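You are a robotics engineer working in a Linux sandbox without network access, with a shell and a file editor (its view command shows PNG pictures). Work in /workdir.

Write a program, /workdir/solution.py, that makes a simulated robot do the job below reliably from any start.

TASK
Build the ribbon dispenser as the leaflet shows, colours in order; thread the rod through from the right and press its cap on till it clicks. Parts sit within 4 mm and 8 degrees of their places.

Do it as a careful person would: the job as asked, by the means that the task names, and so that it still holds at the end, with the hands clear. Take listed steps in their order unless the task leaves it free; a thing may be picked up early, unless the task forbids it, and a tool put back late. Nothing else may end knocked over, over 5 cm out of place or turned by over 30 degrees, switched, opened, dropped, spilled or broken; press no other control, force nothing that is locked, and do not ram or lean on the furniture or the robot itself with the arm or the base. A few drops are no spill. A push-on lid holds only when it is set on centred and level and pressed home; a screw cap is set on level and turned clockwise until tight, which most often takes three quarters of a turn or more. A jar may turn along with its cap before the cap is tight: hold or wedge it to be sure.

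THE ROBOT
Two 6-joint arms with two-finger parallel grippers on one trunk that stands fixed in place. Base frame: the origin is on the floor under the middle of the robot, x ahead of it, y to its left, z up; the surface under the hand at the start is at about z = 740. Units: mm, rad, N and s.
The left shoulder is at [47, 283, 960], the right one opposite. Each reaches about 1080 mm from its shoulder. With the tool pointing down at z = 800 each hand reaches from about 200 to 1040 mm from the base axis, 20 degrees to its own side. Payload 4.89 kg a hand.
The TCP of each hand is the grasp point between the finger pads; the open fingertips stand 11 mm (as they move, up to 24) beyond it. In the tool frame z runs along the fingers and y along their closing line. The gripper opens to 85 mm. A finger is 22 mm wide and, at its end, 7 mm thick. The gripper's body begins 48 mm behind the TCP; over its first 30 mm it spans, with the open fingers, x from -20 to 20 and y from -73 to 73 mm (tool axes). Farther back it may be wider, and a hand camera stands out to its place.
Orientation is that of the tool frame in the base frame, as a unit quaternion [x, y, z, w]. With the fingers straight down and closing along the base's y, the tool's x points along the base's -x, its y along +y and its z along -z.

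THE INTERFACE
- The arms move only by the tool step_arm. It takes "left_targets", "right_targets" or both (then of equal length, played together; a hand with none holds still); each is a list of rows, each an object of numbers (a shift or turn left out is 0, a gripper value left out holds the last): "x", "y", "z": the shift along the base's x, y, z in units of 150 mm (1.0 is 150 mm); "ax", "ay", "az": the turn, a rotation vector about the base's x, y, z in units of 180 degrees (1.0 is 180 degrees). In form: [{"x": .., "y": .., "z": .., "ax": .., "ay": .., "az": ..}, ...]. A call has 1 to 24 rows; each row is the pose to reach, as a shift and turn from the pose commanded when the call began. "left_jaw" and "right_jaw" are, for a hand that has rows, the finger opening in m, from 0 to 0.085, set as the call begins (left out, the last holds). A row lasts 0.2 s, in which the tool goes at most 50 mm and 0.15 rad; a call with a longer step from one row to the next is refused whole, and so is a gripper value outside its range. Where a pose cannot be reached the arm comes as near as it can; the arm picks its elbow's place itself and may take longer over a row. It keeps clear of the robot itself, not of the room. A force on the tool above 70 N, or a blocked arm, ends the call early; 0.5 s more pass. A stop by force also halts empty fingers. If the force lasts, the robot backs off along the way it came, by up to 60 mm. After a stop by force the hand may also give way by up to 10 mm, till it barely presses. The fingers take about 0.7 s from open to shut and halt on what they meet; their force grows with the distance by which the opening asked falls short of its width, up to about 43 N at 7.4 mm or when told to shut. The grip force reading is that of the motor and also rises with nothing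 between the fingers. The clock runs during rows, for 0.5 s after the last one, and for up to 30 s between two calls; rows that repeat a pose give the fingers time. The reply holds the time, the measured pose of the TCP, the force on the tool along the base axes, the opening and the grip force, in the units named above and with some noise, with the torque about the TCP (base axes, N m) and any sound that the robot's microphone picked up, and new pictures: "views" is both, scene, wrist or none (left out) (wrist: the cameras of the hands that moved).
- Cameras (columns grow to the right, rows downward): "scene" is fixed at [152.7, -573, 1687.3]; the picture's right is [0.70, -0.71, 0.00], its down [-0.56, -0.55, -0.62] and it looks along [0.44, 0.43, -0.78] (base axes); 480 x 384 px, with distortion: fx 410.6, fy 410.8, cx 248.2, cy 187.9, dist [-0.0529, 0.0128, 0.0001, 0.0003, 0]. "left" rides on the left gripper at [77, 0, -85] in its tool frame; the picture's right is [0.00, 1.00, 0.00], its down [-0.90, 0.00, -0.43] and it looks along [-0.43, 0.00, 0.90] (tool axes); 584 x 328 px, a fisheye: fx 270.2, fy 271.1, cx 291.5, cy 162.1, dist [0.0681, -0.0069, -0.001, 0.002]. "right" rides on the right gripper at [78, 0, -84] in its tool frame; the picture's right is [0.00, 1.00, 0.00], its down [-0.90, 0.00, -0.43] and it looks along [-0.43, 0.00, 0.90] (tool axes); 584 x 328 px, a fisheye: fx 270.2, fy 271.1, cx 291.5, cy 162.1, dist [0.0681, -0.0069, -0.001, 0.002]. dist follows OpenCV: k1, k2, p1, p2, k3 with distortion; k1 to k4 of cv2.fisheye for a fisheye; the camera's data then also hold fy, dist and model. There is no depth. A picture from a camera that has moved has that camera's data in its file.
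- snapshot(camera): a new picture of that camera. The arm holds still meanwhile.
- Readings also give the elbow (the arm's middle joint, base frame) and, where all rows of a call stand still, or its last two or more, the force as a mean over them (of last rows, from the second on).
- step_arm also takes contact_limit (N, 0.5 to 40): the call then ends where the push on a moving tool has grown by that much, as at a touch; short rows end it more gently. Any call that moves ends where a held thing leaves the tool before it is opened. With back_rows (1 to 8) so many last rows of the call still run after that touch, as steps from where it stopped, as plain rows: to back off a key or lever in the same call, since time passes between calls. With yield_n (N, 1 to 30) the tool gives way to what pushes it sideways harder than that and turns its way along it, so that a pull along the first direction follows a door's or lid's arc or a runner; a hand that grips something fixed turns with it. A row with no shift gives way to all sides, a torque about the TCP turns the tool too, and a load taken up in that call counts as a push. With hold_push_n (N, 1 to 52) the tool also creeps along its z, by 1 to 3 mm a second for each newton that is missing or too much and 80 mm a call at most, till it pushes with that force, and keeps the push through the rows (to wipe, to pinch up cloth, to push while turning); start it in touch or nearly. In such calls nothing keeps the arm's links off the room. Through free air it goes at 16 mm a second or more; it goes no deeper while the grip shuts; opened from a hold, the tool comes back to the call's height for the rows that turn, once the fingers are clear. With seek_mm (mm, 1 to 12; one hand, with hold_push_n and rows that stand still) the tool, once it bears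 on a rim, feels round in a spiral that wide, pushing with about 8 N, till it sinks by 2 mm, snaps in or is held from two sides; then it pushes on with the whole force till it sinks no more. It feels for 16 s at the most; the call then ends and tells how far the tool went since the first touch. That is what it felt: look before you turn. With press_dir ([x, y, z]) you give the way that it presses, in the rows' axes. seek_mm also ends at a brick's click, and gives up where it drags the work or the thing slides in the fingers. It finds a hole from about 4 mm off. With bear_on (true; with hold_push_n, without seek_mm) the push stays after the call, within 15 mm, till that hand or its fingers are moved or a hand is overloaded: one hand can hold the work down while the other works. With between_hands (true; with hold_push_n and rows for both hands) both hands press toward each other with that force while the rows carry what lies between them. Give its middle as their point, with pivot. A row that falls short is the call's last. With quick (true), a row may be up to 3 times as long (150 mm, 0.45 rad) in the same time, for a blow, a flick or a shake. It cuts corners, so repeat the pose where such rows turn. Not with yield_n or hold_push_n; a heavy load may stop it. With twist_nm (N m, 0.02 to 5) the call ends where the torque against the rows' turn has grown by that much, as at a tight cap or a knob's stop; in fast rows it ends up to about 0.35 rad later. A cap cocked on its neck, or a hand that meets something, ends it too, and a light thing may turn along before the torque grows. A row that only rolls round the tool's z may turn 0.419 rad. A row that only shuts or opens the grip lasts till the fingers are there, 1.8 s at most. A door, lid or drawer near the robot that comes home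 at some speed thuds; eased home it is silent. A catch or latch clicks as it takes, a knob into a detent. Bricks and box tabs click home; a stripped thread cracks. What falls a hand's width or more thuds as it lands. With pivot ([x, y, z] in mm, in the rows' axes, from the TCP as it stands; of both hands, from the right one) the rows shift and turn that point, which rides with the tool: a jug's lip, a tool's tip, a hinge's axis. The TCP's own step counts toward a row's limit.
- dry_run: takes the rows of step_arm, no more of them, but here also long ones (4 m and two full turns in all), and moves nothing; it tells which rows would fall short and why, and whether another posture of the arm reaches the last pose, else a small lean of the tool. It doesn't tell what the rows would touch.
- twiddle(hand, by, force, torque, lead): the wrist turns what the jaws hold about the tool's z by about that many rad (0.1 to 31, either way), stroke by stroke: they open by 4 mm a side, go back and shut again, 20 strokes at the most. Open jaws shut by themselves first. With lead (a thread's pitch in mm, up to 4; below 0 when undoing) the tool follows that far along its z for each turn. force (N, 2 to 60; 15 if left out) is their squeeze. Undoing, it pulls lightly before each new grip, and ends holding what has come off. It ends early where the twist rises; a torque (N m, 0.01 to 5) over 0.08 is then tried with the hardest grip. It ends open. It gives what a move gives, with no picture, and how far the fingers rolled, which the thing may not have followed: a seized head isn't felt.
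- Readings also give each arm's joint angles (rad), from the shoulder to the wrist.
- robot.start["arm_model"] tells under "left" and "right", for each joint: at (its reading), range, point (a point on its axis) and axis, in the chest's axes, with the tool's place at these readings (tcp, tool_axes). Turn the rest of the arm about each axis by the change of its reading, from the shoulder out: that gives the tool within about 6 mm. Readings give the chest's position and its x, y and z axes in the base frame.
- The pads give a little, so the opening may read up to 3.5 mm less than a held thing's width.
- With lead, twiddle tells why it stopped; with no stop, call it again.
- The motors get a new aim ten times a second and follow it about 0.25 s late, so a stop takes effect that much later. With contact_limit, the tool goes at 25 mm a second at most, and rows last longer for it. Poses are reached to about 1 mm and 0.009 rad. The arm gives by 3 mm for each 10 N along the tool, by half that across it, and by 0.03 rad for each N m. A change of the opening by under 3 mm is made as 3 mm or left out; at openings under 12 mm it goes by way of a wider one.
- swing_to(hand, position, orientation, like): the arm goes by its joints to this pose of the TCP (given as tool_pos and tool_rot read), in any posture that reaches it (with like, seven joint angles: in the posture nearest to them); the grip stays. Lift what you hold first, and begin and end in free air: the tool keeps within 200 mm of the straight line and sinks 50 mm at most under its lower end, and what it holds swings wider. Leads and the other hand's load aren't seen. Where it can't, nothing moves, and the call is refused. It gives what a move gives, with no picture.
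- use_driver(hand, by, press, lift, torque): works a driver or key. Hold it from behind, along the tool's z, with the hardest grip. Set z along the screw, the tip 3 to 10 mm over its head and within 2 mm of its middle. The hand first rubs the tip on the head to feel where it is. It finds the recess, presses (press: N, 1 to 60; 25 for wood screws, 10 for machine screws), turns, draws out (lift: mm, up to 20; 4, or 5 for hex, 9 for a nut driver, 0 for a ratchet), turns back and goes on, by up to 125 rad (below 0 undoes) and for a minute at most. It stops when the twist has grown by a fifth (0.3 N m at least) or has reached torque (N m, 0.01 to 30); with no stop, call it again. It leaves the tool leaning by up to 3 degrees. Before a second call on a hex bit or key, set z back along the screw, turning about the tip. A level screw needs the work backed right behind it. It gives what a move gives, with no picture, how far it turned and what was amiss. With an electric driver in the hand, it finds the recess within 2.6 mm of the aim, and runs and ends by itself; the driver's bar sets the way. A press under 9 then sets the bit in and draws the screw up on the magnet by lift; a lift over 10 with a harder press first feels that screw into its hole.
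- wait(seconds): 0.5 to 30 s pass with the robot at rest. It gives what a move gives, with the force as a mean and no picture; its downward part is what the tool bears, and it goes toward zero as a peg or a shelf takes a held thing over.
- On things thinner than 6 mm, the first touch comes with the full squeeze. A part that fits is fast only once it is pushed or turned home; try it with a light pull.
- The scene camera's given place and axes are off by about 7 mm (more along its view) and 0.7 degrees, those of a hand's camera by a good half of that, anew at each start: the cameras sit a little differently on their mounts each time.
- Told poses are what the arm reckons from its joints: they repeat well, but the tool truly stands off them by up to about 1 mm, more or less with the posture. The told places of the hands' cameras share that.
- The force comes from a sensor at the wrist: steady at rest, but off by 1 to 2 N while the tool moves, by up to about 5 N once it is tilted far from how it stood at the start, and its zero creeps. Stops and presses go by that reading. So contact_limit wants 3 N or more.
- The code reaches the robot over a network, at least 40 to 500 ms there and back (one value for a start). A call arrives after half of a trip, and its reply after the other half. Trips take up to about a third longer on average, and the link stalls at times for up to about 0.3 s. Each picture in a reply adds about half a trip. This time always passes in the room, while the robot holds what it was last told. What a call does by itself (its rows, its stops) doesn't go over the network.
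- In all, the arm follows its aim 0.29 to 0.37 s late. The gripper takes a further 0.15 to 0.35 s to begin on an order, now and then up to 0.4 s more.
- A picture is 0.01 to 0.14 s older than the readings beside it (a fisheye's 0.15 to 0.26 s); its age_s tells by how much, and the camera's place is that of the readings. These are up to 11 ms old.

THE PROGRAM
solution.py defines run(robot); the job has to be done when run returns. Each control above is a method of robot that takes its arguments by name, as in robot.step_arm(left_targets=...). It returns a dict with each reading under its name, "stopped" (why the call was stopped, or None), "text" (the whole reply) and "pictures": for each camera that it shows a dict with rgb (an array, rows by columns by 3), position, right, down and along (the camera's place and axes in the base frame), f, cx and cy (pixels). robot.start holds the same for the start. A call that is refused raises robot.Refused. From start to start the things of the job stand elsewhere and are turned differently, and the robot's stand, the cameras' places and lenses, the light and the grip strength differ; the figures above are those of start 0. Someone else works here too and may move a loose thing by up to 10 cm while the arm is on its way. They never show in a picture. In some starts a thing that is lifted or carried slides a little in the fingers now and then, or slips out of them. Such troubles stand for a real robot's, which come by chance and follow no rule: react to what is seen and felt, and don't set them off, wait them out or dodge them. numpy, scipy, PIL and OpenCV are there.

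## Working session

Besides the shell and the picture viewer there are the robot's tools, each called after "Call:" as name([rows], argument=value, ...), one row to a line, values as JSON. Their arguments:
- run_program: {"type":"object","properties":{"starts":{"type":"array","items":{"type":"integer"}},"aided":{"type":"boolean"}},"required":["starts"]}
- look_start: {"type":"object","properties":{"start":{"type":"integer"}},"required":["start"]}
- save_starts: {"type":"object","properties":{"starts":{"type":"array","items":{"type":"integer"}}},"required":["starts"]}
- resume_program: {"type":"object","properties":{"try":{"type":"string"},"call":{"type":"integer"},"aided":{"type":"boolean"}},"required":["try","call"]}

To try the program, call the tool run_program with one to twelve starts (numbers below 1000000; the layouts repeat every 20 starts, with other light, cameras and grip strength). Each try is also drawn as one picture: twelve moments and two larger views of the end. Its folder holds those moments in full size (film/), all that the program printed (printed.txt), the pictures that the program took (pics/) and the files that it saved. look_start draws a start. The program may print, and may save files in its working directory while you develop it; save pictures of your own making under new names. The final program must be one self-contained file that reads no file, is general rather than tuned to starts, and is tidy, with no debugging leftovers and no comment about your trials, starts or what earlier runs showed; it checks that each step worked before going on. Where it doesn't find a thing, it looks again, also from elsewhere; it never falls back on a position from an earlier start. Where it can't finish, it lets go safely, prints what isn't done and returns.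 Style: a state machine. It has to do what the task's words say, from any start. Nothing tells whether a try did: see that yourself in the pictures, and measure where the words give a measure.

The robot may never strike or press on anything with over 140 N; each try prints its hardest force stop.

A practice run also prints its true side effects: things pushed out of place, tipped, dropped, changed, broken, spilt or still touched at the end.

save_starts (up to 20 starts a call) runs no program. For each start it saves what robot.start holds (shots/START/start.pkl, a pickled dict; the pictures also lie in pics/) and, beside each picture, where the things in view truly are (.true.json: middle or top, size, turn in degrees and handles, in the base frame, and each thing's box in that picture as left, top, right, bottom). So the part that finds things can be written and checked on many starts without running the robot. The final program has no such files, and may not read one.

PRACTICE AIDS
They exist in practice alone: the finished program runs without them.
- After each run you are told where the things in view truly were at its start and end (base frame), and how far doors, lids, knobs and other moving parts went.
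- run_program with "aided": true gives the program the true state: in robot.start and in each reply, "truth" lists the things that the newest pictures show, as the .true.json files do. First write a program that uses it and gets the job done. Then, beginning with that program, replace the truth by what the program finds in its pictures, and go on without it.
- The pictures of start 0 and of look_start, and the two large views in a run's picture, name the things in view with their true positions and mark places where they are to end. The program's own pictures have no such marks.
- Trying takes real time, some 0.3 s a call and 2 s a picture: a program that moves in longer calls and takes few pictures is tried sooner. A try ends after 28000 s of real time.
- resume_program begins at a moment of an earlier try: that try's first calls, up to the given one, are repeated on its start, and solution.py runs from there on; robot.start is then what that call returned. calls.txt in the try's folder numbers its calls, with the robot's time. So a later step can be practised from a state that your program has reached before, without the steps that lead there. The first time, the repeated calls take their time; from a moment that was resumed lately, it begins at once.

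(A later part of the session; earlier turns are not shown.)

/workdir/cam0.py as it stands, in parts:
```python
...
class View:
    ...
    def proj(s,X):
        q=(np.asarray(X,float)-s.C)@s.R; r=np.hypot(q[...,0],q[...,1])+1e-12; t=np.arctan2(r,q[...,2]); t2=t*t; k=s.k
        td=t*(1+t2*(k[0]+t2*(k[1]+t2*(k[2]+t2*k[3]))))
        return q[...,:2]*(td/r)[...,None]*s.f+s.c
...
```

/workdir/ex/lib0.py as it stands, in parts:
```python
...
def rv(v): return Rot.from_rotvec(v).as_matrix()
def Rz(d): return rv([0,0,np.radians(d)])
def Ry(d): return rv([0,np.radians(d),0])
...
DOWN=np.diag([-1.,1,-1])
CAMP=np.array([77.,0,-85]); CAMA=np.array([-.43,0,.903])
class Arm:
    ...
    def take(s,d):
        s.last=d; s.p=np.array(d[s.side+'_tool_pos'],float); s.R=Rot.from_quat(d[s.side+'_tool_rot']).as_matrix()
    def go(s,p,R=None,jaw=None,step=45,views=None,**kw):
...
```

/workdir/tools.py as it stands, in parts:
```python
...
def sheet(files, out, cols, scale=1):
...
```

View /workdir/v/a.png

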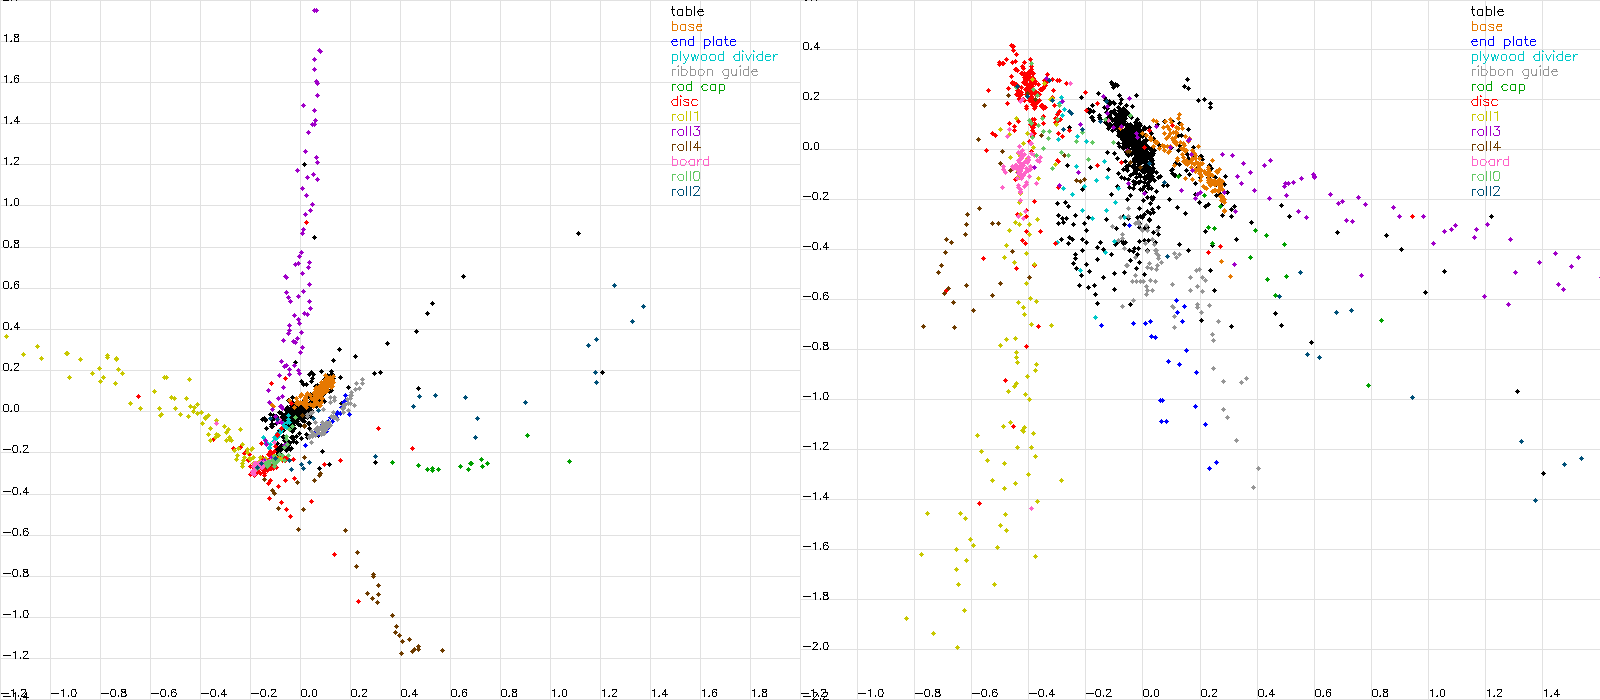

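```bash
cd /workdir; cat > ex/e3.py <<'E'
def both(robot,L,R,pl,Rl,pr_,Rr,name):
    ds=[(a,np.array(p)-a.cp,Rot.from_matrix(Q@a.cR.T).as_rotvec()) for a,p,Q in ((L,pl,Rl),(R,pr_,Rr))]
    n=max(1,int(np.ceil(max(max(np.linalg.norm(dp)/45,np.linalg.norm(w)/.14) for _,dp,w in ds))))
    kw={a.side+'_targets':[dict(zip(('x','y','z','ax','ay','az'),map(float,np.r_[dp*i/n/150,w*i/n/np.pi]))) for i in range(1,n+1)] for a,dp,w in ds}
    d=robot.step_arm(**kw)
    for a,dp,w in ds: a.take(d); a.cp=a.cp+dp; a.cR=rv(w)@a.cR
    if d['stopped'] or np.linalg.norm(L.p-L.cp)>2 or np.linalg.norm(R.p-R.cp)>2: print(name,d['stopped'],L.p-L.cp,R.p-R.cp)
    if name:
        out={'r':d}
        for c in ('left','right'): out[c]=robot.snapshot(camera=c)
        pickle.dump(out,open(name+'.pkl','wb'))
        return out['left']['truth']+out['right']['truth']
def cam(c,yaw,tilt):
    R=Rz(yaw)@Ry(-tilt)@DOWN
    return np.array(c)-R@CAMP,R
def at(t,dist,yaw,tilt):
    R=Rz(yaw)@Ry(-tilt)@DOWN
    return np.array(t)-R@Ry(12)@CAMA*dist-R@CAMP,R
def run(robot):
    L=Arm(robot,'left'); R=Arm(robot,'right')
    T=both(robot,L,R,*cam([660,430,1200],-80,-12),*cam([660,-150,1200],-80,-12),'s0')
    both(robot,L,R,*cam([620,300,1180],0,-12),*cam([620,-300,1180],0,-12),None)
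    T+=both(robot,L,R,*cam([660,150,1200],80,-12),*cam([660,-430,1200],80,-12),'s1')
    T+=robot.start['truth']
    e=[t for t in T if t['name']=='end plate'][:2]; rod=[t for t in T if t['name']=='headed rod'][0]
    bl=np.mean([t['centre'] for t in e],0)+Rz(e[0]['yaw'])@[50,0,0]; bl[2]=754
    br=np.array(rod['centre'])+Rz(rod['yaw']+3)@[0,102,0]; br[2]=754
    for i,(o,dist,yaw,tilt) in enumerate([([-20,-60,0],260,60,-12),([-70,0,0],240,0,15),([-20,60,0],260,-60,-12)]):
        both(robot,L,R,*at(bl+o,dist,yaw,tilt),*at(br+o,dist,yaw,tilt),f'c{i}')
    if abs(robot.start['left_tool_pos'][0]-594.9)<.5:
        R.go([600,-400,1000],DOWN)
        p=np.array([600,50,900.]); L.go(p,DOWN)
        for k in range(3): L.go(p)
        for k in range(4): L.go(p+[.3*k+.3,0,0])
        for k in range(3): L.go(p+[0,0,20]); L.go(p)
        for k in range(4): L.go(L.cp+p-L.p,rv(Rot.from_matrix(DOWN@L.R.T).as_rotvec())@L.cR); print('   true err',(L.p-p).round(2),np.degrees(Rot.from_matrix(DOWN@L.R.T).as_rotvec()).round(2))
        for k in range(4): L.go(L.cp-[0,0,8]); print('   true err',(L.p-p).round(2))
E
cat ex/lib0.py ex/e3.py > solution.py
```

```text
(no output)
```

Call:
run_program(starts=[0], aided=true)

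```text
start 0: the program ran to its end; ended at 44 s after 39 calls; force stops 0; side effects: none; picture: runs/005_start0/film.png
truly, at the start (base frame, mm): dispenser base middle [592.0, -64.0, 758.0], turned -110.0 degrees; end plate middle [632.0, 324.0, 776.0], turned -94.0 degrees; end plate middle [627.0, 263.0, 776.0], turned -94.0 degrees; plywood divider middle [712.0, 318.0, 773.0], turned -94.0 degrees; plywood divider middle [707.0, 264.0, 773.0], turned -94.0 degrees; plywood divider middle [703.0, 210.0, 773.0], turned -94.0 degrees; plywood divider middle [699.0, 156.0, 773.0], turned -94.0 degrees; taped ribbon roll middle [703.0, -273.0, 763.0], turned 11.0 degrees; taped ribbon roll middle [546.0, -296.0, 766.0], turned -168.0 degrees; taped ribbon roll middle [439.0, -217.0, 759.0], turned 5.0 degrees; taped ribbon roll middle [556.0, -377.0, 766.0], turned 170.0 degrees; taped ribbon roll middle [662.0, -538.0, 752.0], turned -49.0 degrees; headed rod middle [463.0, -363.0, 768.0], turned -92.0 degrees; ribbon guide middle [508.0, 196.0, 767.0], turned 86.0 degrees; rod cap middle [642.0, 215.0, 764.0], turned 139.0 degrees; ribbon board middle [565.0, -358.0, 755.0], turned -88.0 degrees
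truly, at the end (base frame, mm): dispenser base middle [592.0, -64.0, 758.0], turned -110.0 degrees; end plate middle [632.0, 324.0, 776.0], turned -94.0 degrees; end plate middle [627.0, 263.0, 776.0], turned -94.0 degrees; plywood divider middle [712.0, 318.0, 773.0], turned -94.0 degrees; plywood divider middle [707.0, 264.0, 773.0], turned -94.0 degrees; plywood divider middle [703.0, 210.0, 773.0], turned -94.0 degrees; plywood divider middle [699.0, 156.0, 773.0], turned -94.0 degrees; taped ribbon roll middle [703.0, -273.0, 763.0], turned 11.0 degrees; taped ribbon roll middle [546.0, -296.0, 766.0], turned -168.0 degrees; taped ribbon roll middle [439.0, -217.0, 759.0], turned 5.0 degrees; taped ribbon roll middle [556.0, -377.0, 766.0], turned 170.0 degrees; taped ribbon roll middle [662.0, -538.0, 752.0], turned -49.0 degrees; headed rod middle [463.0, -363.0, 768.0], turned -92.0 degrees; ribbon guide middle [508.0, 196.0, 767.0], turned 86.0 degrees; rod cap middle [642.0, 215.0, 764.0], turned 139.0 degrees; divider board middle [621.0, 244.0, 747.0], turned -94.0 degrees
right go [ 600. -400. 1000.] err [-0.2 -0.1  0. ] [ 0.11  0.   -0.11] t 20.0
left go [600.  50. 900.] err [0.3 0.  0.2] [0.23 0.   0.  ] t 22.4
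left go [600.  50. 900.] err [ 0.4 -0.3  0.1] [0.11 0.11 0.  ] t 23.4
left go [600.  50. 900.] err [ 0.4 -0.3  0.1] [0.11 0.11 0.  ] t 24.4
left go [600.  50. 900.] err [ 0.4 -0.3  0.1] [0.11 0.11 0.  ] t 25.4
left go [600.3  50.  900. ] err [ 0.1 -0.3  0.1] [0.11 0.11 0.  ] t 26.4
left go [600.6  50.  900. ] err [-0.2 -0.3  0.1] [0.11 0.11 0.  ] t 27.4
left go [600.9  50.  900. ] err [0.  0.3 0. ] [0.11 0.11 0.  ] t 28.4
left go [601.2  50.  900. ] err [-0.3  0.3  0. ] [0.11 0.11 0.  ] t 29.4
left go [600.  50. 920.] err [-0.1  0.  -0.6] [0.11 0.11 0.  ] t 30.4
left go [600.  50. 900.] err [-0.2  0.   0.4] [0.11 0.11 0.  ] t 31.5
left go [600.  50. 920.] err [ 0.1 -0.3  0.2] [ 0.11 -0.    0.  ] t 32.5
left go [600.  50. 900.] err [ 0.2 -0.4  0.2] [0.11 0.11 0.  ] t 33.5
left go [600.  50. 920.] err [-0.1  0.  -0.2] [0.11 0.11 0.  ] t 34.5
left go [600.  50. 900.] err [ 0.  -0.3 -0.1] [0.11 0.11 0.  ] t 35.5
left go [600.   50.3 900.1] err [ 0.  -0.6 -0.2] [0.23 0.23 0.  ] t 36.5
   true err [ 0.  -0.3 -0.1] [-0.11 -0.11  0.  ]
left go [600.   50.6 900.2] err [ 0.8 -0.1 -0.2] [-0.11 -0.11  0.  ] t 37.5
   true err [0.8 0.5 0. ] [0.34 0.34 0.  ]
left go [599.2  50.1 900.2] err [ 0.2  0.2 -0.3] [0. 0. 0.] t 38.5
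   true err [-0.6  0.3 -0.1] [-0.11 -0.11  0.  ]
left go [599.8  49.8 900.3] err [ 0.1 -0.1 -0.2] [0.11 0.11 0.  ] t 39.5
   true err [-0.1 -0.3  0.1] [-0.11 -0.11  0.  ]
left go [599.8  49.8 892.3] err [ 0.3 -0.1  0.1] [0.11 0.11 0.  ] t 40.5
   true err [ 0.1 -0.3 -7.6]
left go [599.8  49.8 884.3] err [ 0.2 -0.2  0.2] [0.11 0.11 0.  ] t 41.5
   true err [  0.   -0.4 -15.5]
left go [599.8  49.8 876.3] err [ 0.2 -0.3 -0.1] [0.11 0.11 0.  ] t 42.5
   true err [  0.   -0.5 -23.8]
left go [599.8  49.8 868.3] err [ 0.2 -0.2 -0.3] [0.11 0.11 0.  ] t 43.5
   true err [  0.   -0.4 -32. ]
```

Call:
run_program(starts=[2,4,9,10,12,13,15,18], aided=true)

```text
start 2: the program ran to its end; ended at 22 s after 16 calls; force stops 0; side effects: none; picture: runs/006_start2/film.png
truly, at the start (base frame, mm): dispenser base middle [797.0, 42.0, 758.0], turned -39.0 degrees; end plate middle [734.0, 401.0, 776.0], turned -81.0 degrees; end plate middle [743.0, 340.0, 776.0], turned -81.0 degrees; plywood divider middle [813.0, 413.0, 773.0], turned -81.0 degrees; plywood divider middle [821.0, 359.0, 773.0], turned -81.0 degrees; plywood divider middle [829.0, 306.0, 773.0], turned -81.0 degrees; plywood divider middle [838.0, 253.0, 773.0], turned -81.0 degrees; taped ribbon roll middle [829.0, -386.0, 762.0], turned 143.0 degrees; taped ribbon roll middle [736.0, -216.0, 766.0], turned -89.0 degrees; taped ribbon roll middle [915.0, -358.0, 752.0], turned 11.0 degrees; taped ribbon roll middle [738.0, -306.0, 766.0], turned -89.0 degrees; taped ribbon roll middle [610.0, 77.0, 752.0], turned 127.0 degrees; headed rod middle [650.0, -264.0, 768.0], turned -92.0 degrees; ribbon guide middle [551.0, 270.0, 753.0], turned 83.0 degrees; rod cap middle [762.0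, 301.0, 764.0], turned 90.0 degrees; ribbon board middle [752.0, -260.0, 755.0], turned -89.0 degrees
truly, at the end (base frame, mm): dispenser base middle [797.0, 42.0, 758.0], turned -39.0 degrees; end plate middle [734.0, 401.0, 776.0], turned -81.0 degrees; end plate middle [743.0, 340.0, 776.0], turned -81.0 degrees; plywood divider middle [813.0, 413.0, 773.0], turned -81.0 degrees; plywood divider middle [821.0, 359.0, 773.0], turned -81.0 degrees; plywood divider middle [829.0, 306.0, 773.0], turned -81.0 degrees; plywood divider middle [838.0, 253.0, 773.0], turned -81.0 degrees; taped ribbon roll middle [829.0, -386.0, 762.0], turned 143.0 degrees; taped ribbon roll middle [736.0, -216.0, 766.0], turned -89.0 degrees; taped ribbon roll middle [915.0, -358.0, 752.0], turned 11.0 degrees; taped ribbon roll middle [738.0, -306.0, 766.0], turned -89.0 degrees; taped ribbon roll middle [610.0, 77.0, 752.0], turned 127.0 degrees; headed rod middle [650.0, -264.0, 768.0], turned -92.0 degrees; ribbon guide middle [551.0, 270.0, 753.0], turned 83.0 degrees; rod cap middle [762.0, 301.0, 764.0], turned 90.0 degrees; ribbon board middle [752.0, -260.0, 755.0], turned -89.0 degrees

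start 4: the program ran to its end; ended at 18 s after 16 calls; force stops 0; side effects: none; picture: runs/006_start4/film.png
truly, at the start (base frame, mm): dispenser base middle [694.0, -156.0, 758.0], turned -86.0 degrees; end plate middle [740.0, 256.0, 776.0], turned -94.0 degrees; end plate middle [736.0, 196.0, 776.0], turned -94.0 degrees; plywood divider middle [820.0, 251.0, 773.0], turned -94.0 degrees; plywood divider middle [817.0, 197.0, 773.0], turned -94.0 degrees; plywood divider middle [813.0, 143.0, 773.0], turned -94.0 degrees; plywood divider middle [809.0, 89.0, 773.0], turned -94.0 degrees; taped ribbon roll middle [863.0, -449.0, 766.0], turned 134.0 degrees; taped ribbon roll middle [733.0, -355.0, 766.0], turned -92.0 degrees; taped ribbon roll middle [903.0, -325.0, 760.0], turned -130.0 degrees; taped ribbon roll middle [697.0, -460.0, 766.0], turned -176.0 degrees; taped ribbon roll middle [857.0, -43.0, 752.0], turned 80.0 degrees; headed rod middle [644.0, -399.0, 768.0], turned -93.0 degrees; ribbon guide middle [589.0, 199.0, 765.0], turned 56.0 degrees; rod cap middle [766.0, 138.0, 764.0], turned -159.0 degrees; ribbon board middle [746.0, -400.0, 755.0], turned -92.0 degrees
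truly, at the end (base frame, mm): dispenser base middle [694.0, -156.0, 758.0], turned -86.0 degrees; end plate middle [740.0, 256.0, 776.0], turned -94.0 degrees; end plate middle [736.0, 196.0, 776.0], turned -94.0 degrees; plywood divider middle [820.0, 251.0, 773.0], turned -94.0 degrees; plywood divider middle [817.0, 197.0, 773.0], turned -94.0 degrees; plywood divider middle [813.0, 143.0, 773.0], turned -94.0 degrees; plywood divider middle [809.0, 89.0, 773.0], turned -94.0 degrees; taped ribbon roll middle [863.0, -449.0, 766.0], turned 134.0 degrees; taped ribbon roll middle [733.0, -355.0, 766.0], turned -92.0 degrees; taped ribbon roll middle [903.0, -325.0, 760.0], turned -130.0 degrees; taped ribbon roll middle [697.0, -460.0, 766.0], turned -176.0 degrees; taped ribbon roll middle [857.0, -43.0, 752.0], turned 80.0 degrees; headed rod middle [644.0, -399.0, 768.0], turned -93.0 degrees; ribbon guide middle [589.0, 199.0, 765.0], turned 56.0 degrees; rod cap middle [766.0, 138.0, 764.0], turned -159.0 degrees; divider board middle [730.0, 176.0, 747.0], turned -94.0 degrees

start 9: the program ran to its end; ended at 17 s after 16 calls; force stops 0; side effects: none; picture: runs/006_start9/film.png
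truly, at the start (base frame, mm): dispenser base middle [712.0, 95.0, 758.0], turned -157.0 degrees; end plate middle [751.0, 459.0, 776.0], turned -94.0 degrees; end plate middle [747.0, 398.0, 776.0], turned -94.0 degrees; plywood divider middle [831.0, 453.0, 773.0], turned -94.0 degrees; plywood divider middle [827.0, 400.0, 773.0], turned -94.0 degrees; plywood divider middle [824.0, 346.0, 773.0], turned -94.0 degrees; plywood divider middle [821.0, 292.0, 773.0], turned -94.0 degrees; taped ribbon roll middle [714.0, -378.0, 752.0], turned -139.0 degrees; taped ribbon roll middle [708.0, -147.0, 766.0], turned -90.0 degrees; taped ribbon roll middle [811.0, -232.0, 766.0], turned -42.0 degrees; taped ribbon roll middle [690.0, -239.0, 766.0], turned -62.0 degrees; taped ribbon roll middle [849.0, -376.0, 752.0], turned 148.0 degrees; headed rod middle [621.0, -195.0, 768.0], turned -92.0 degrees; ribbon guide middle [563.0, 283.0, 753.0], turned 94.0 degrees; rod cap middle [715.0, 360.0, 764.0], turned 47.0 degrees; ribbon board middle [723.0, -192.0, 755.0], turned -90.0 degrees
truly, at the end (base frame, mm): dispenser base middle [712.0, 95.0, 758.0], turned -157.0 degrees; end plate middle [751.0, 459.0, 776.0], turned -94.0 degrees; end plate middle [747.0, 398.0, 776.0], turned -94.0 degrees; plywood divider middle [831.0, 453.0, 773.0], turned -94.0 degrees; plywood divider middle [827.0, 400.0, 773.0], turned -94.0 degrees; plywood divider middle [824.0, 346.0, 773.0], turned -94.0 degrees; plywood divider middle [821.0, 292.0, 773.0], turned -94.0 degrees; taped ribbon roll middle [714.0, -378.0, 752.0], turned -139.0 degrees; taped ribbon roll middle [708.0, -147.0, 766.0], turned -90.0 degrees; taped ribbon roll middle [811.0, -232.0, 766.0], turned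 -42.0 degrees; taped ribbon roll middle [690.0, -239.0, 766.0], turned -62.0 degrees; taped ribbon roll middle [849.0, -376.0, 752.0], turned 148.0 degrees; headed rod middle [621.0, -195.0, 768.0], turned -92.0 degrees; ribbon guide middle [563.0, 283.0, 753.0], turned 94.0 degrees; rod cap middle [715.0, 360.0, 764.0], turned 47.0 degrees; ribbon board middle [723.0, -192.0, 755.0], turned -90.0 degrees

start 10: the program ran to its end; ended at 22 s after 16 calls; force stops 0; side effects: none; picture: runs/006_start10/film.png
truly, at the start (base frame, mm): dispenser base middle [764.0, -17.0, 758.0], turned -141.0 degrees; end plate middle [842.0, 336.0, 776.0], turned -101.0 degrees; end plate middle [831.0, 276.0, 776.0], turned -101.0 degrees; plywood divider middle [921.0, 321.0, 773.0], turned -101.0 degrees; plywood divider middle [911.0, 268.0, 773.0], turned -101.0 degrees; plywood divider middle [901.0, 215.0, 773.0], turned -101.0 degrees; plywood divider middle [891.0, 162.0, 773.0], turned -101.0 degrees; taped ribbon roll middle [852.0, -492.0, 752.0], turned -70.0 degrees; taped ribbon roll middle [748.0, -255.0, 766.0], turned 89.0 degrees; taped ribbon roll middle [881.0, -361.0, 766.0], turned 111.0 degrees; taped ribbon roll middle [758.0, -368.0, 766.0], turned -158.0 degrees; taped ribbon roll middle [890.0, -228.0, 766.0], turned 175.0 degrees; headed rod middle [676.0, -323.0, 768.0], turned -86.0 degrees; ribbon guide middle [963.0, 162.0, 753.0], turned -111.0 degrees; rod cap middle [770.0, 238.0, 764.0], turned 106.0 degrees; ribbon board middle [778.0, -315.0, 755.0], turned -87.0 degrees
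truly, at the end (base frame, mm): dispenser base middle [764.0, -17.0, 758.0], turned -141.0 degrees; end plate middle [842.0, 336.0, 776.0], turned -101.0 degrees; end plate middle [831.0, 276.0, 776.0], turned -101.0 degrees; plywood divider middle [921.0, 321.0, 773.0], turned -101.0 degrees; plywood divider middle [911.0, 268.0, 773.0], turned -101.0 degrees; plywood divider middle [901.0, 215.0, 773.0], turned -101.0 degrees; plywood divider middle [891.0, 162.0, 773.0], turned -101.0 degrees; taped ribbon roll middle [852.0, -492.0, 752.0], turned -70.0 degrees; taped ribbon roll middle [748.0, -255.0, 766.0], turned 89.0 degrees; taped ribbon roll middle [881.0, -361.0, 766.0], turned 111.0 degrees; taped ribbon roll middle [758.0, -368.0, 766.0], turned -158.0 degrees; taped ribbon roll middle [890.0, -228.0, 766.0], turned 175.0 degrees; headed rod middle [676.0, -323.0, 768.0], turned -86.0 degrees; ribbon guide middle [963.0, 162.0, 753.0], turned -111.0 degrees; rod cap middle [770.0, 238.0, 764.0], turned 106.0 degrees; divider board middle [822.0, 257.0, 747.0], turned -101.0 degrees

start 12: the program ran to its end; ended at 21 s after 16 calls; force stops 0; side effects: none; picture: runs/006_start12/film.png
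truly, at the start (base frame, mm): dispenser base middle [629.0, -96.0, 758.0], turned -76.0 degrees; end plate middle [606.0, 245.0, 776.0], turned -89.0 degrees; end plate middle [607.0, 184.0, 776.0], turned -89.0 degrees; plywood divider middle [686.0, 246.0, 773.0], turned -89.0 degrees; plywood divider middle [687.0, 192.0, 773.0], turned -89.0 degrees; plywood divider middle [687.0, 138.0, 773.0], turned -89.0 degrees; plywood divider middle [688.0, 84.0, 773.0], turned -89.0 degrees; taped ribbon roll middle [413.0, -467.0, 752.0], turned -138.0 degrees; taped ribbon roll middle [550.0, -350.0, 766.0], turned -32.0 degrees; taped ribbon roll middle [659.0, -583.0, 752.0], turned -61.0 degrees; taped ribbon roll middle [627.0, -457.0, 766.0], turned -52.0 degrees; taped ribbon roll middle [640.0, -264.0, 760.0], turned 98.0 degrees; headed rod middle [478.0, -405.0, 768.0], turned -93.0 degrees; ribbon guide middle [431.0, 160.0, 748.0], turned -101.0 degrees; rod cap middle [550.0, 196.0, 764.0], turned -126.0 degrees; ribbon board middle [580.0, -404.0, 755.0], turned -90.0 degrees
truly, at the end (base frame, mm): dispenser base middle [629.0, -96.0, 758.0], turned -76.0 degrees; end plate middle [606.0, 245.0, 776.0], turned -89.0 degrees; end plate middle [607.0, 184.0, 776.0], turned -89.0 degrees; plywood divider middle [686.0, 246.0, 773.0], turned -89.0 degrees; plywood divider middle [687.0, 192.0, 773.0], turned -89.0 degrees; plywood divider middle [687.0, 138.0, 773.0], turned -89.0 degrees; plywood divider middle [688.0, 84.0, 773.0], turned -89.0 degrees; taped ribbon roll middle [413.0, -467.0, 752.0], turned -138.0 degrees; taped ribbon roll middle [550.0, -350.0, 766.0], turned -32.0 degrees; taped ribbon roll middle [659.0, -583.0, 752.0],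 turned -61.0 degrees; taped ribbon roll middle [627.0, -457.0, 766.0], turned -52.0 degrees; taped ribbon roll middle [640.0, -264.0, 760.0], turned 98.0 degrees; headed rod middle [478.0, -405.0, 768.0], turned -93.0 degrees; ribbon guide middle [431.0, 160.0, 748.0], turned -101.0 degrees; rod cap middle [550.0, 196.0, 764.0], turned -126.0 degrees; divider board middle [602.0, 164.0, 747.0], turned -89.0 degrees

start 13: the program ran to its end; ended at 22 s after 16 calls; force stops 0; side effects: none; picture: runs/006_start13/film.png
truly, at the start (base frame, mm): dispenser base middle [564.0, -153.0, 758.0], turned 50.0 degrees; end plate middle [620.0, 237.0, 776.0], turned -84.0 degrees; end plate middle [626.0, 177.0, 776.0], turned -84.0 degrees; plywood divider middle [700.0, 245.0, 773.0], turned -84.0 degrees; plywood divider middle [705.0, 192.0, 773.0], turned -84.0 degrees; plywood divider middle [711.0, 138.0, 773.0], turned -84.0 degrees; plywood divider middle [716.0, 84.0, 773.0], turned -84.0 degrees; taped ribbon roll middle [646.0, -541.0, 762.0], turned 87.0 degrees; taped ribbon roll middle [526.0, -389.0, 766.0], turned -2.0 degrees; taped ribbon roll middle [713.0, -377.0, 763.0], turned -16.0 degrees; taped ribbon roll middle [562.0, -460.0, 766.0], turned -88.0 degrees; taped ribbon roll middle [759.0, -266.0, 752.0], turned 167.0 degrees; headed rod middle [473.0, -421.0, 768.0], turned -90.0 degrees; ribbon guide middle [712.0, 303.0, 753.0], turned -167.0 degrees; rod cap middle [634.0, 97.0, 764.0], turned -84.0 degrees; divider board middle [623.0, 156.0, 747.0], turned -84.0 degrees
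truly, at the end (base frame, mm): dispenser base middle [564.0, -153.0, 758.0], turned 50.0 degrees; end plate middle [620.0, 237.0, 776.0], turned -84.0 degrees; end plate middle [626.0, 177.0, 776.0], turned -84.0 degrees; plywood divider middle [700.0, 245.0, 773.0], turned -84.0 degrees; plywood divider middle [705.0, 192.0, 773.0], turned -84.0 degrees; plywood divider middle [711.0, 138.0, 773.0], turned -84.0 degrees; plywood divider middle [716.0, 84.0, 773.0], turned -84.0 degrees; taped ribbon roll middle [646.0, -541.0, 762.0], turned 87.0 degrees; taped ribbon roll middle [526.0, -389.0, 766.0], turned -2.0 degrees; taped ribbon roll middle [713.0, -377.0, 763.0], turned -16.0 degrees; taped ribbon roll middle [562.0, -460.0, 766.0], turned -88.0 degrees; taped ribbon roll middle [759.0, -266.0, 752.0], turned 167.0 degrees; headed rod middle [473.0, -421.0, 768.0], turned -90.0 degrees; ribbon guide middle [712.0, 303.0, 753.0], turned -167.0 degrees; rod cap middle [634.0, 97.0, 764.0], turned -84.0 degrees; ribbon board middle [575.0, -415.0, 755.0], turned -88.0 degrees

start 15: the program ran to its end; ended at 16 s after 16 calls; force stops 0; side effects: none; picture: runs/006_start15/film.png
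truly, at the start (base frame, mm): dispenser base middle [555.0, -75.0, 758.0], turned 103.0 degrees; end plate middle [616.0, 306.0, 776.0], turned -82.0 degrees; end plate middle [624.0, 245.0, 776.0], turned -82.0 degrees; plywood divider middle [695.0, 317.0, 773.0], turned -82.0 degrees; plywood divider middle [702.0, 263.0, 773.0], turned -82.0 degrees; plywood divider middle [710.0, 210.0, 773.0], turned -82.0 degrees; plywood divider middle [717.0, 156.0, 773.0], turned -82.0 degrees; taped ribbon roll middle [735.0, -502.0, 764.0], turned -150.0 degrees; taped ribbon roll middle [598.0, -332.0, 766.0], turned -92.0 degrees; taped ribbon roll middle [731.0, -393.0, 766.0], turned 19.0 degrees; taped ribbon roll middle [579.0, -421.0, 766.0], turned -115.0 degrees; taped ribbon roll middle [728.0, -258.0, 764.0], turned -14.0 degrees; headed rod middle [509.0, -375.0, 768.0], turned -90.0 degrees; ribbon guide middle [625.0, 66.0, 753.0], turned 179.0 degrees; rod cap middle [579.0, 181.0, 764.0], turned 79.0 degrees; ribbon board middle [611.0, -377.0, 755.0], turned -92.0 degrees
truly, at the end (base frame, mm): dispenser base middle [555.0, -75.0, 758.0], turned 103.0 degrees; end plate middle [616.0, 306.0, 776.0], turned -82.0 degrees; end plate middle [624.0, 245.0, 776.0], turned -82.0 degrees; plywood divider middle [695.0, 317.0, 773.0], turned -82.0 degrees; plywood divider middle [702.0, 263.0, 773.0], turned -82.0 degrees; plywood divider middle [710.0, 210.0, 773.0], turned -82.0 degrees; plywood divider middle [717.0, 156.0, 773.0], turned -82.0 degrees; taped ribbon roll middle [735.0, -502.0, 764.0], turned -150.0 degrees; taped ribbon roll middle [598.0, -332.0, 766.0], turned -92.0 degrees; taped ribbon roll middle [731.0, -393.0, 766.0], turned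 19.0 degrees; taped ribbon roll middle [579.0, -421.0, 766.0], turned -115.0 degrees; taped ribbon roll middle [728.0, -258.0, 764.0], turned -14.0 degrees; headed rod middle [509.0, -375.0, 768.0], turned -90.0 degrees; ribbon guide middle [625.0, 66.0, 753.0], turned 179.0 degrees; rod cap middle [579.0, 181.0, 764.0], turned 79.0 degrees; ribbon board middle [611.0, -377.0, 755.0], turned -92.0 degrees

start 18: the program ran to its end; ended at 22 s after 16 calls; force stops 0; side effects: none; picture: runs/006_start18/film.png
truly, at the start (base frame, mm): dispenser base middle [797.0, -67.0, 758.0], turned 52.0 degrees; end plate middle [737.0, 275.0, 776.0], turned -96.0 degrees; end plate middle [731.0, 215.0, 776.0], turned -96.0 degrees; plywood divider middle [817.0, 267.0, 773.0], turned -96.0 degrees; plywood divider middle [811.0, 214.0, 773.0], turned -96.0 degrees; plywood divider middle [806.0, 160.0, 773.0], turned -96.0 degrees; plywood divider middle [801.0, 106.0, 773.0], turned -96.0 degrees; taped ribbon roll middle [907.0, -275.0, 752.0], turned 121.0 degrees; taped ribbon roll middle [699.0, -309.0, 766.0], turned -90.0 degrees; taped ribbon roll middle [628.0, -92.0, 752.0], turned 110.0 degrees; taped ribbon roll middle [699.0, -399.0, 766.0], turned -90.0 degrees; taped ribbon roll middle [713.0, -515.0, 752.0], turned -3.0 degrees; headed rod middle [612.0, -356.0, 768.0], turned -94.0 degrees; ribbon guide middle [757.0, 337.0, 761.0], turned -23.0 degrees; rod cap middle [761.0, 162.0, 764.0], turned 166.0 degrees; divider board middle [724.0, 195.0, 747.0], turned -96.0 degrees
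truly, at the end (base frame, mm): dispenser base middle [797.0, -67.0, 758.0], turned 52.0 degrees; end plate middle [737.0, 275.0, 776.0], turned -96.0 degrees; end plate middle [731.0, 215.0, 776.0], turned -96.0 degrees; plywood divider middle [817.0, 267.0, 773.0], turned -96.0 degrees; plywood divider middle [811.0, 214.0, 773.0], turned -96.0 degrees; plywood divider middle [806.0, 160.0, 773.0], turned -96.0 degrees; plywood divider middle [801.0, 106.0, 773.0], turned -96.0 degrees; taped ribbon roll middle [907.0, -275.0, 752.0], turned 121.0 degrees; taped ribbon roll middle [699.0, -309.0, 766.0], turned -90.0 degrees; taped ribbon roll middle [628.0, -92.0, 752.0], turned 110.0 degrees; taped ribbon roll middle [699.0, -399.0, 766.0], turned -90.0 degrees; taped ribbon roll middle [713.0, -515.0, 752.0], turned -3.0 degrees; headed rod middle [612.0, -356.0, 768.0], turned -94.0 degrees; ribbon guide middle [757.0, 337.0, 761.0], turned -23.0 degrees; rod cap middle [761.0, 162.0, 764.0], turned 166.0 degrees; ribbon board middle [714.0, -354.0, 755.0], turned -90.0 degrees
```

```bash
cd /workdir; cat runs/006*/printed.txt; cat > t3.py <<'E'
from cam0 import *
import glob
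ims=[]
for r in ['006_start2','006_start10','006_start12','006_start13']:
    D=[pickle.load(open(f'runs/{r}/s{i}.pkl','rb')) for i in range(2)]
    V=[View(d[c]['pictures'][c]) for d in D for c in ('left','right')]
    res=1.6; X=np.array([1200,700,758.])+np.arange(int(1400/res))[None,:,None]*np.array([0,-res,0])+np.arange(int(880/res))[:,None,None]*np.array([-res,0,0])
    best=np.full(X.shape[:2],-9.); im=np.zeros(X.shape,np.uint8)
    for v in V:
        uv=v.proj(X).astype(np.float32); d=v.C-X; w=d[...,2]/np.linalg.norm(d,axis=2)**2*400
        w[(uv[...,1]>195)|(uv[...,1]<1)|(uv[...,0]<15)|(uv[...,0]>568)]=-9
        m=w>best; im[m]=cv2.remap(v.rgb,uv[...,0],uv[...,1],cv2.INTER_LINEAR)[m]; best[m]=w[m]
    ims.append(im)
    print([t for d in D for c in ('left','right') for t in d[c]['truth'] if 'leaf' in t['name']][:1])
sheet(ims,'v/a.png',2)
E
python3 t3.py
```

```text
[]
[]
[{'name': 'dispenser leaflet', 'centre': [916.0, -176.0, 873.0], 'size': [420.0, 193.0, 265.0], 'yaw': -72.0, 'tilt': 0, 'foot_top_z': [740.0, 1005.0]}]
[{'name': 'dispenser leaflet', 'centre': [949.0, -96.0, 873.0], 'size': [420.0, 193.0, 265.0], 'yaw': -90.0, 'tilt': 0, 'foot_top_z': [740.0, 1005.0]}]
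```

View /workdir/v/a.png

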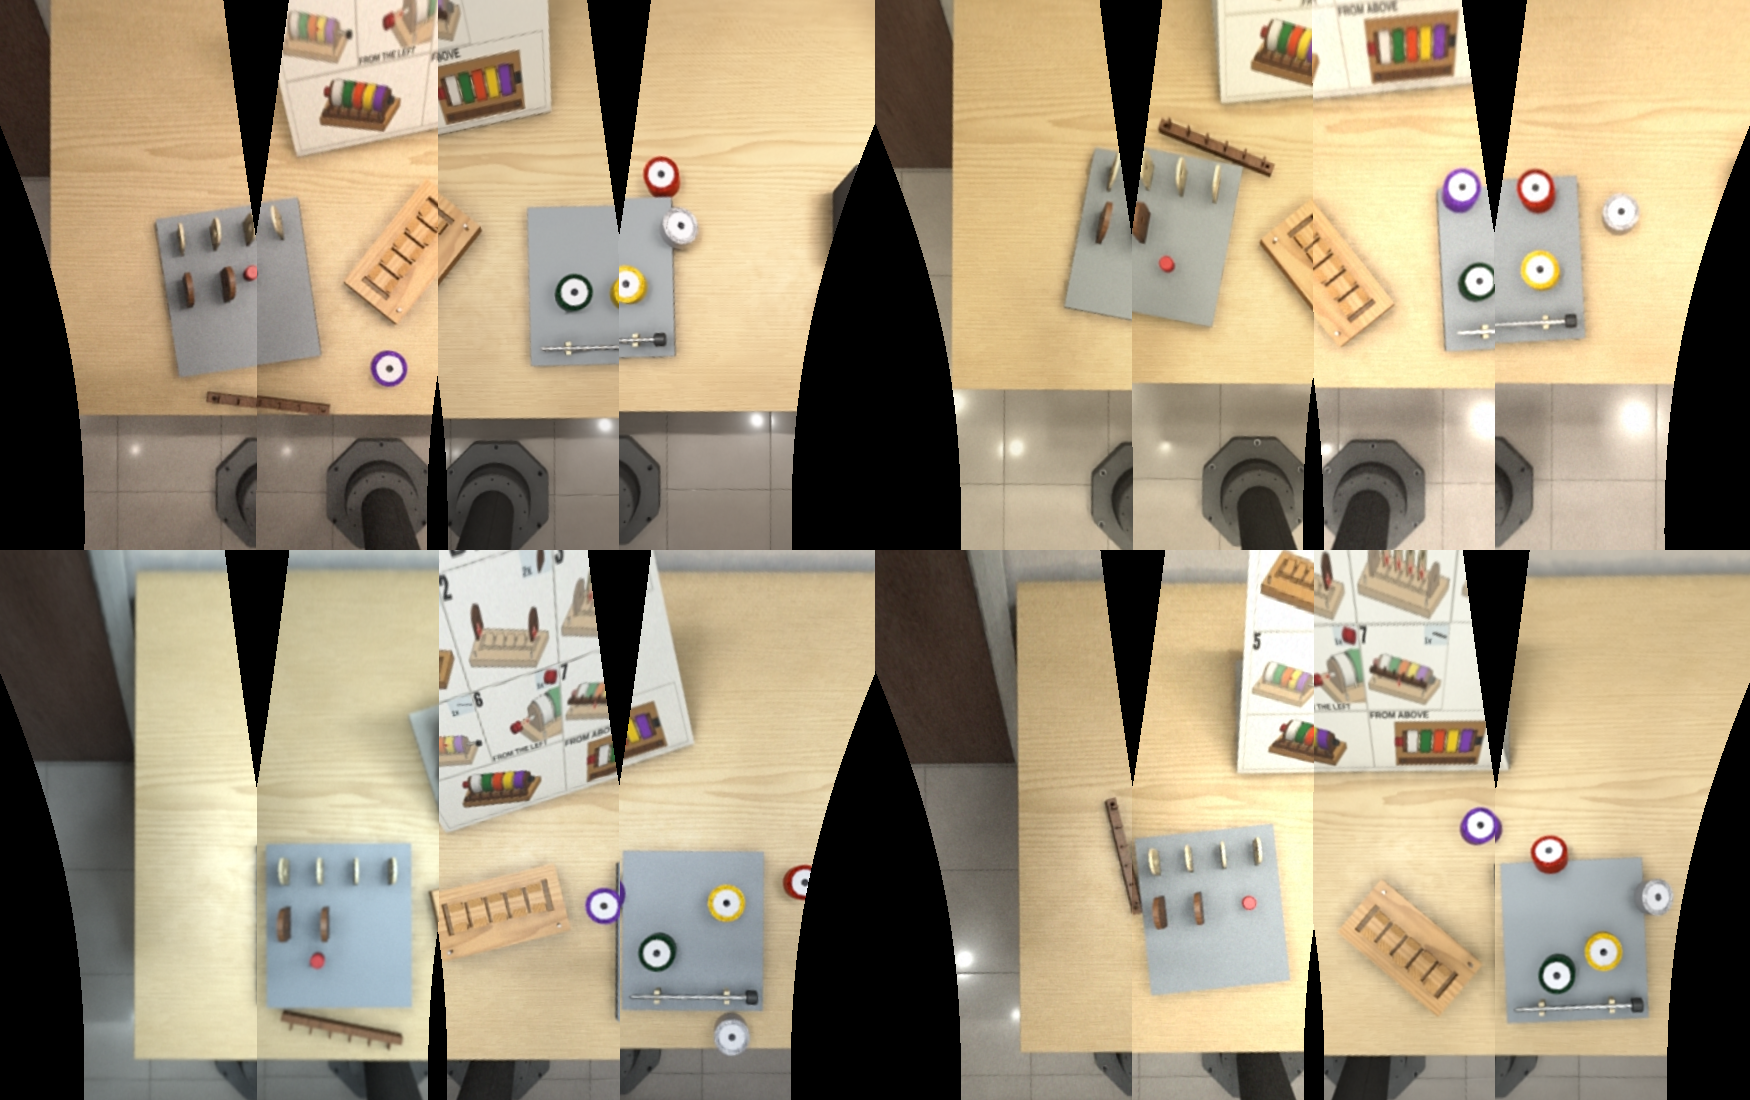

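```bash
cd /workdir
cat > t3.py <<'E'
from cam0 import *
for r in ['006_start2','006_start10','006_start12']:
  for c in ('left','right'):
    st=pickle.load(open(f'shots/{r[9:]}/start.pkl','rb'))
    D=[(st,st)]+[(d['r'],d[c]) for d in [pickle.load(open(f'runs/{r}/{n}.pkl','rb')) for n in ['s0','s1','c0','c1','c2']]]
    for rr,s in D:
        v=View(s['pictures'][c]); R=Rot.from_quat(rr[c+'_tool_rot']).as_matrix()
        M=R.T@v.R0
        print(r,c,(R.T@(v.C0-rr[c+'_tool_pos'])).round(1),M[:,2].round(3),M[:,0].round(3),v.f,v.c)
E
python3 t3.py
```

```text
006_start2 left [ 76.3   0.  -83.9] [-0.43   0.001  0.903] [ 0.  1. -0.] [270.2 271.1] [291.5 162.1]
006_start2 left [ 77.    0.5 -83.3] [-0.429  0.002  0.903] [ 0.003  1.    -0.001] [270.2 271.1] [291.5 162.1]
006_start2 left [ 76.7  -0.  -84.5] [-0.431 -0.001  0.903] [-0.001  1.     0.   ] [270.2 271.1] [291.5 162.1]
006_start2 left [ 76.4  -0.3 -84. ] [-0.431  0.001  0.902] [0.003 1.    0.   ] [270.2 271.1] [291.5 162.1]
006_start2 left [ 76.7  -0.1 -84. ] [-0.43   0.     0.903] [ 0.  1. -0.] [270.2 271.1] [291.5 162.1]
006_start2 left [ 76.6   0.3 -83.8] [-0.43   0.002  0.903] [ 0.001  1.    -0.002] [270.2 271.1] [291.5 162.1]
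006_start2 right [ 76.5   0.5 -84.5] [-0.43   0.001  0.903] [ 0.     1.    -0.001] [270.2 271.1] [291.5 162.1]
006_start2 right [ 77.2   0.3 -84. ] [-0.43   0.001  0.903] [0.002 1.    0.   ] [270.2 271.1] [291.5 162.1]
006_start2 right [ 76.1   0.2 -84.6] [-0.431 -0.     0.902] [-0.002  1.    -0.001] [270.2 271.1] [291.5 162.1]
006_start2 right [ 76.5  -0.1 -84.5] [-0.431  0.     0.902] [0.001 1.    0.   ] [270.2 271.1] [291.5 162.1]
006_start2 right [ 76.5   0.6 -84.3] [-0.429  0.     0.903] [ 0.  1. -0.] [270.2 271.1] [291.5 162.1]
006_start2 right [ 77.4  -0.  -84.6] [-0.429  0.003  0.903] [ 0.002  1.    -0.002] [270.2 271.1] [291.5 162.1]
006_start10 left [ 77.   -0.5 -83.7] [-0.43  -0.     0.903] [-0.  1.  0.] [270.2 271.1] [291.5 162.1]
006_start10 left [ 76.5  -0.7 -84.1] [-0.43   0.003  0.903] [ 0.001  1.    -0.002] [270.2 271.1] [291.5 162.1]
006_start10 left [ 77.2  -0.4 -84. ] [-0.429 -0.001  0.903] [-0.001  1.     0.   ] [270.2 271.1] [291.5 162.1]
006_start10 left [ 77.4  -0.2 -83.6] [-0.432 -0.001  0.902] [-0.     1.     0.001] [270.2 271.1] [291.5 162.1]
006_start10 left [ 77.1  -0.5 -84.5] [-0.428 -0.     0.904] [-0.001  1.    -0.   ] [270.2 271.1] [291.5 162.1]
006_start10 left [ 76.6  -0.3 -84. ] [-0.431  0.001  0.902] [ 0.     1.    -0.001] [270.2 271.1] [291.5 162.1]
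006_start10 right [ 76.2  -0.1 -84.3] [-0.43  -0.001  0.903] [-0.002  1.     0.   ] [270.2 271.1] [291.5 162.1]
006_start10 right [ 76.3   0.4 -84.4] [-0.429 -0.     0.903] [0. 1. 0.] [270.2 271.1] [291.5 162.1]
006_start10 right [ 76.8  -0.8 -84.7] [-0.43   0.001  0.903] [-0.002  1.    -0.002] [270.2 271.1] [291.5 162.1]
006_start10 right [ 76.9  -0.1 -83.9] [-0.432 -0.002  0.902] [-0.     1.     0.002] [270.2 271.1] [291.5 162.1]
006_start10 right [ 76.5  -0.5 -84.5] [-0.428 -0.001  0.904] [0.    1.    0.001] [270.2 271.1] [291.5 162.1]
006_start10 right [ 76.6   0.6 -84.4] [-0.429  0.001  0.903] [-0.     1.    -0.001] [270.2 271.1] [291.5 162.1]
006_start12 left [ 76.9  -0.4 -83.8] [-0.431  0.     0.902] [-0.001  1.    -0.001] [270.2 271.1] [291.5 162.1]
006_start12 left [ 75.5   0.  -84.5] [-0.426  0.     0.905] [-0.003  1.    -0.002] [270.2 271.1] [291.5 162.1]
006_start12 left [ 77.   -0.4 -83.8] [-0.429 -0.002  0.903] [-0.002  1.     0.001] [270.2 271.1] [291.5 162.1]
006_start12 left [ 77.   -0.2 -83.9] [-0.431  0.001  0.902] [-0.     1.    -0.001] [270.2 271.1] [291.5 162.1]
006_start12 left [ 77.   -0.5 -84. ] [-0.431  0.     0.903] [ 0.001  1.    -0.   ] [270.2 271.1] [291.5 162.1]
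006_start12 left [ 76.4  -0.2 -84.3] [-0.43   0.001  0.903] [-0.001  1.    -0.002] [270.2 271.1] [291.5 162.1]
006_start12 right [ 76.3  -0.2 -84.2] [-0.431  0.     0.902] [ 0.001  1.    -0.   ] [270.2 271.1] [291.5 162.1]
006_start12 right [ 76.7   0.3 -84.5] [-0.426  0.002  0.905] [-0.001  1.    -0.003] [270.2 271.1] [291.5 162.1]
006_start12 right [ 76.9  -0.5 -84.3] [-0.429 -0.001  0.903] [-0.002  1.     0.   ] [270.2 271.1] [291.5 162.1]
006_start12 right [ 76.4  -0.4 -84.2] [-0.43  -0.     0.903] [-0.  1.  0.] [270.2 271.1] [291.5 162.1]
006_start12 right [ 76.4  -0.2 -83.9] [-0.429  0.001  0.903] [ 0.     1.    -0.001] [270.2 271.1] [291.5 162.1]
006_start12 right [ 76.2   0.1 -84.7] [-0.43   0.001  0.903] [ 0.     1.    -0.001] [270.2 271.1] [291.5 162.1]
```

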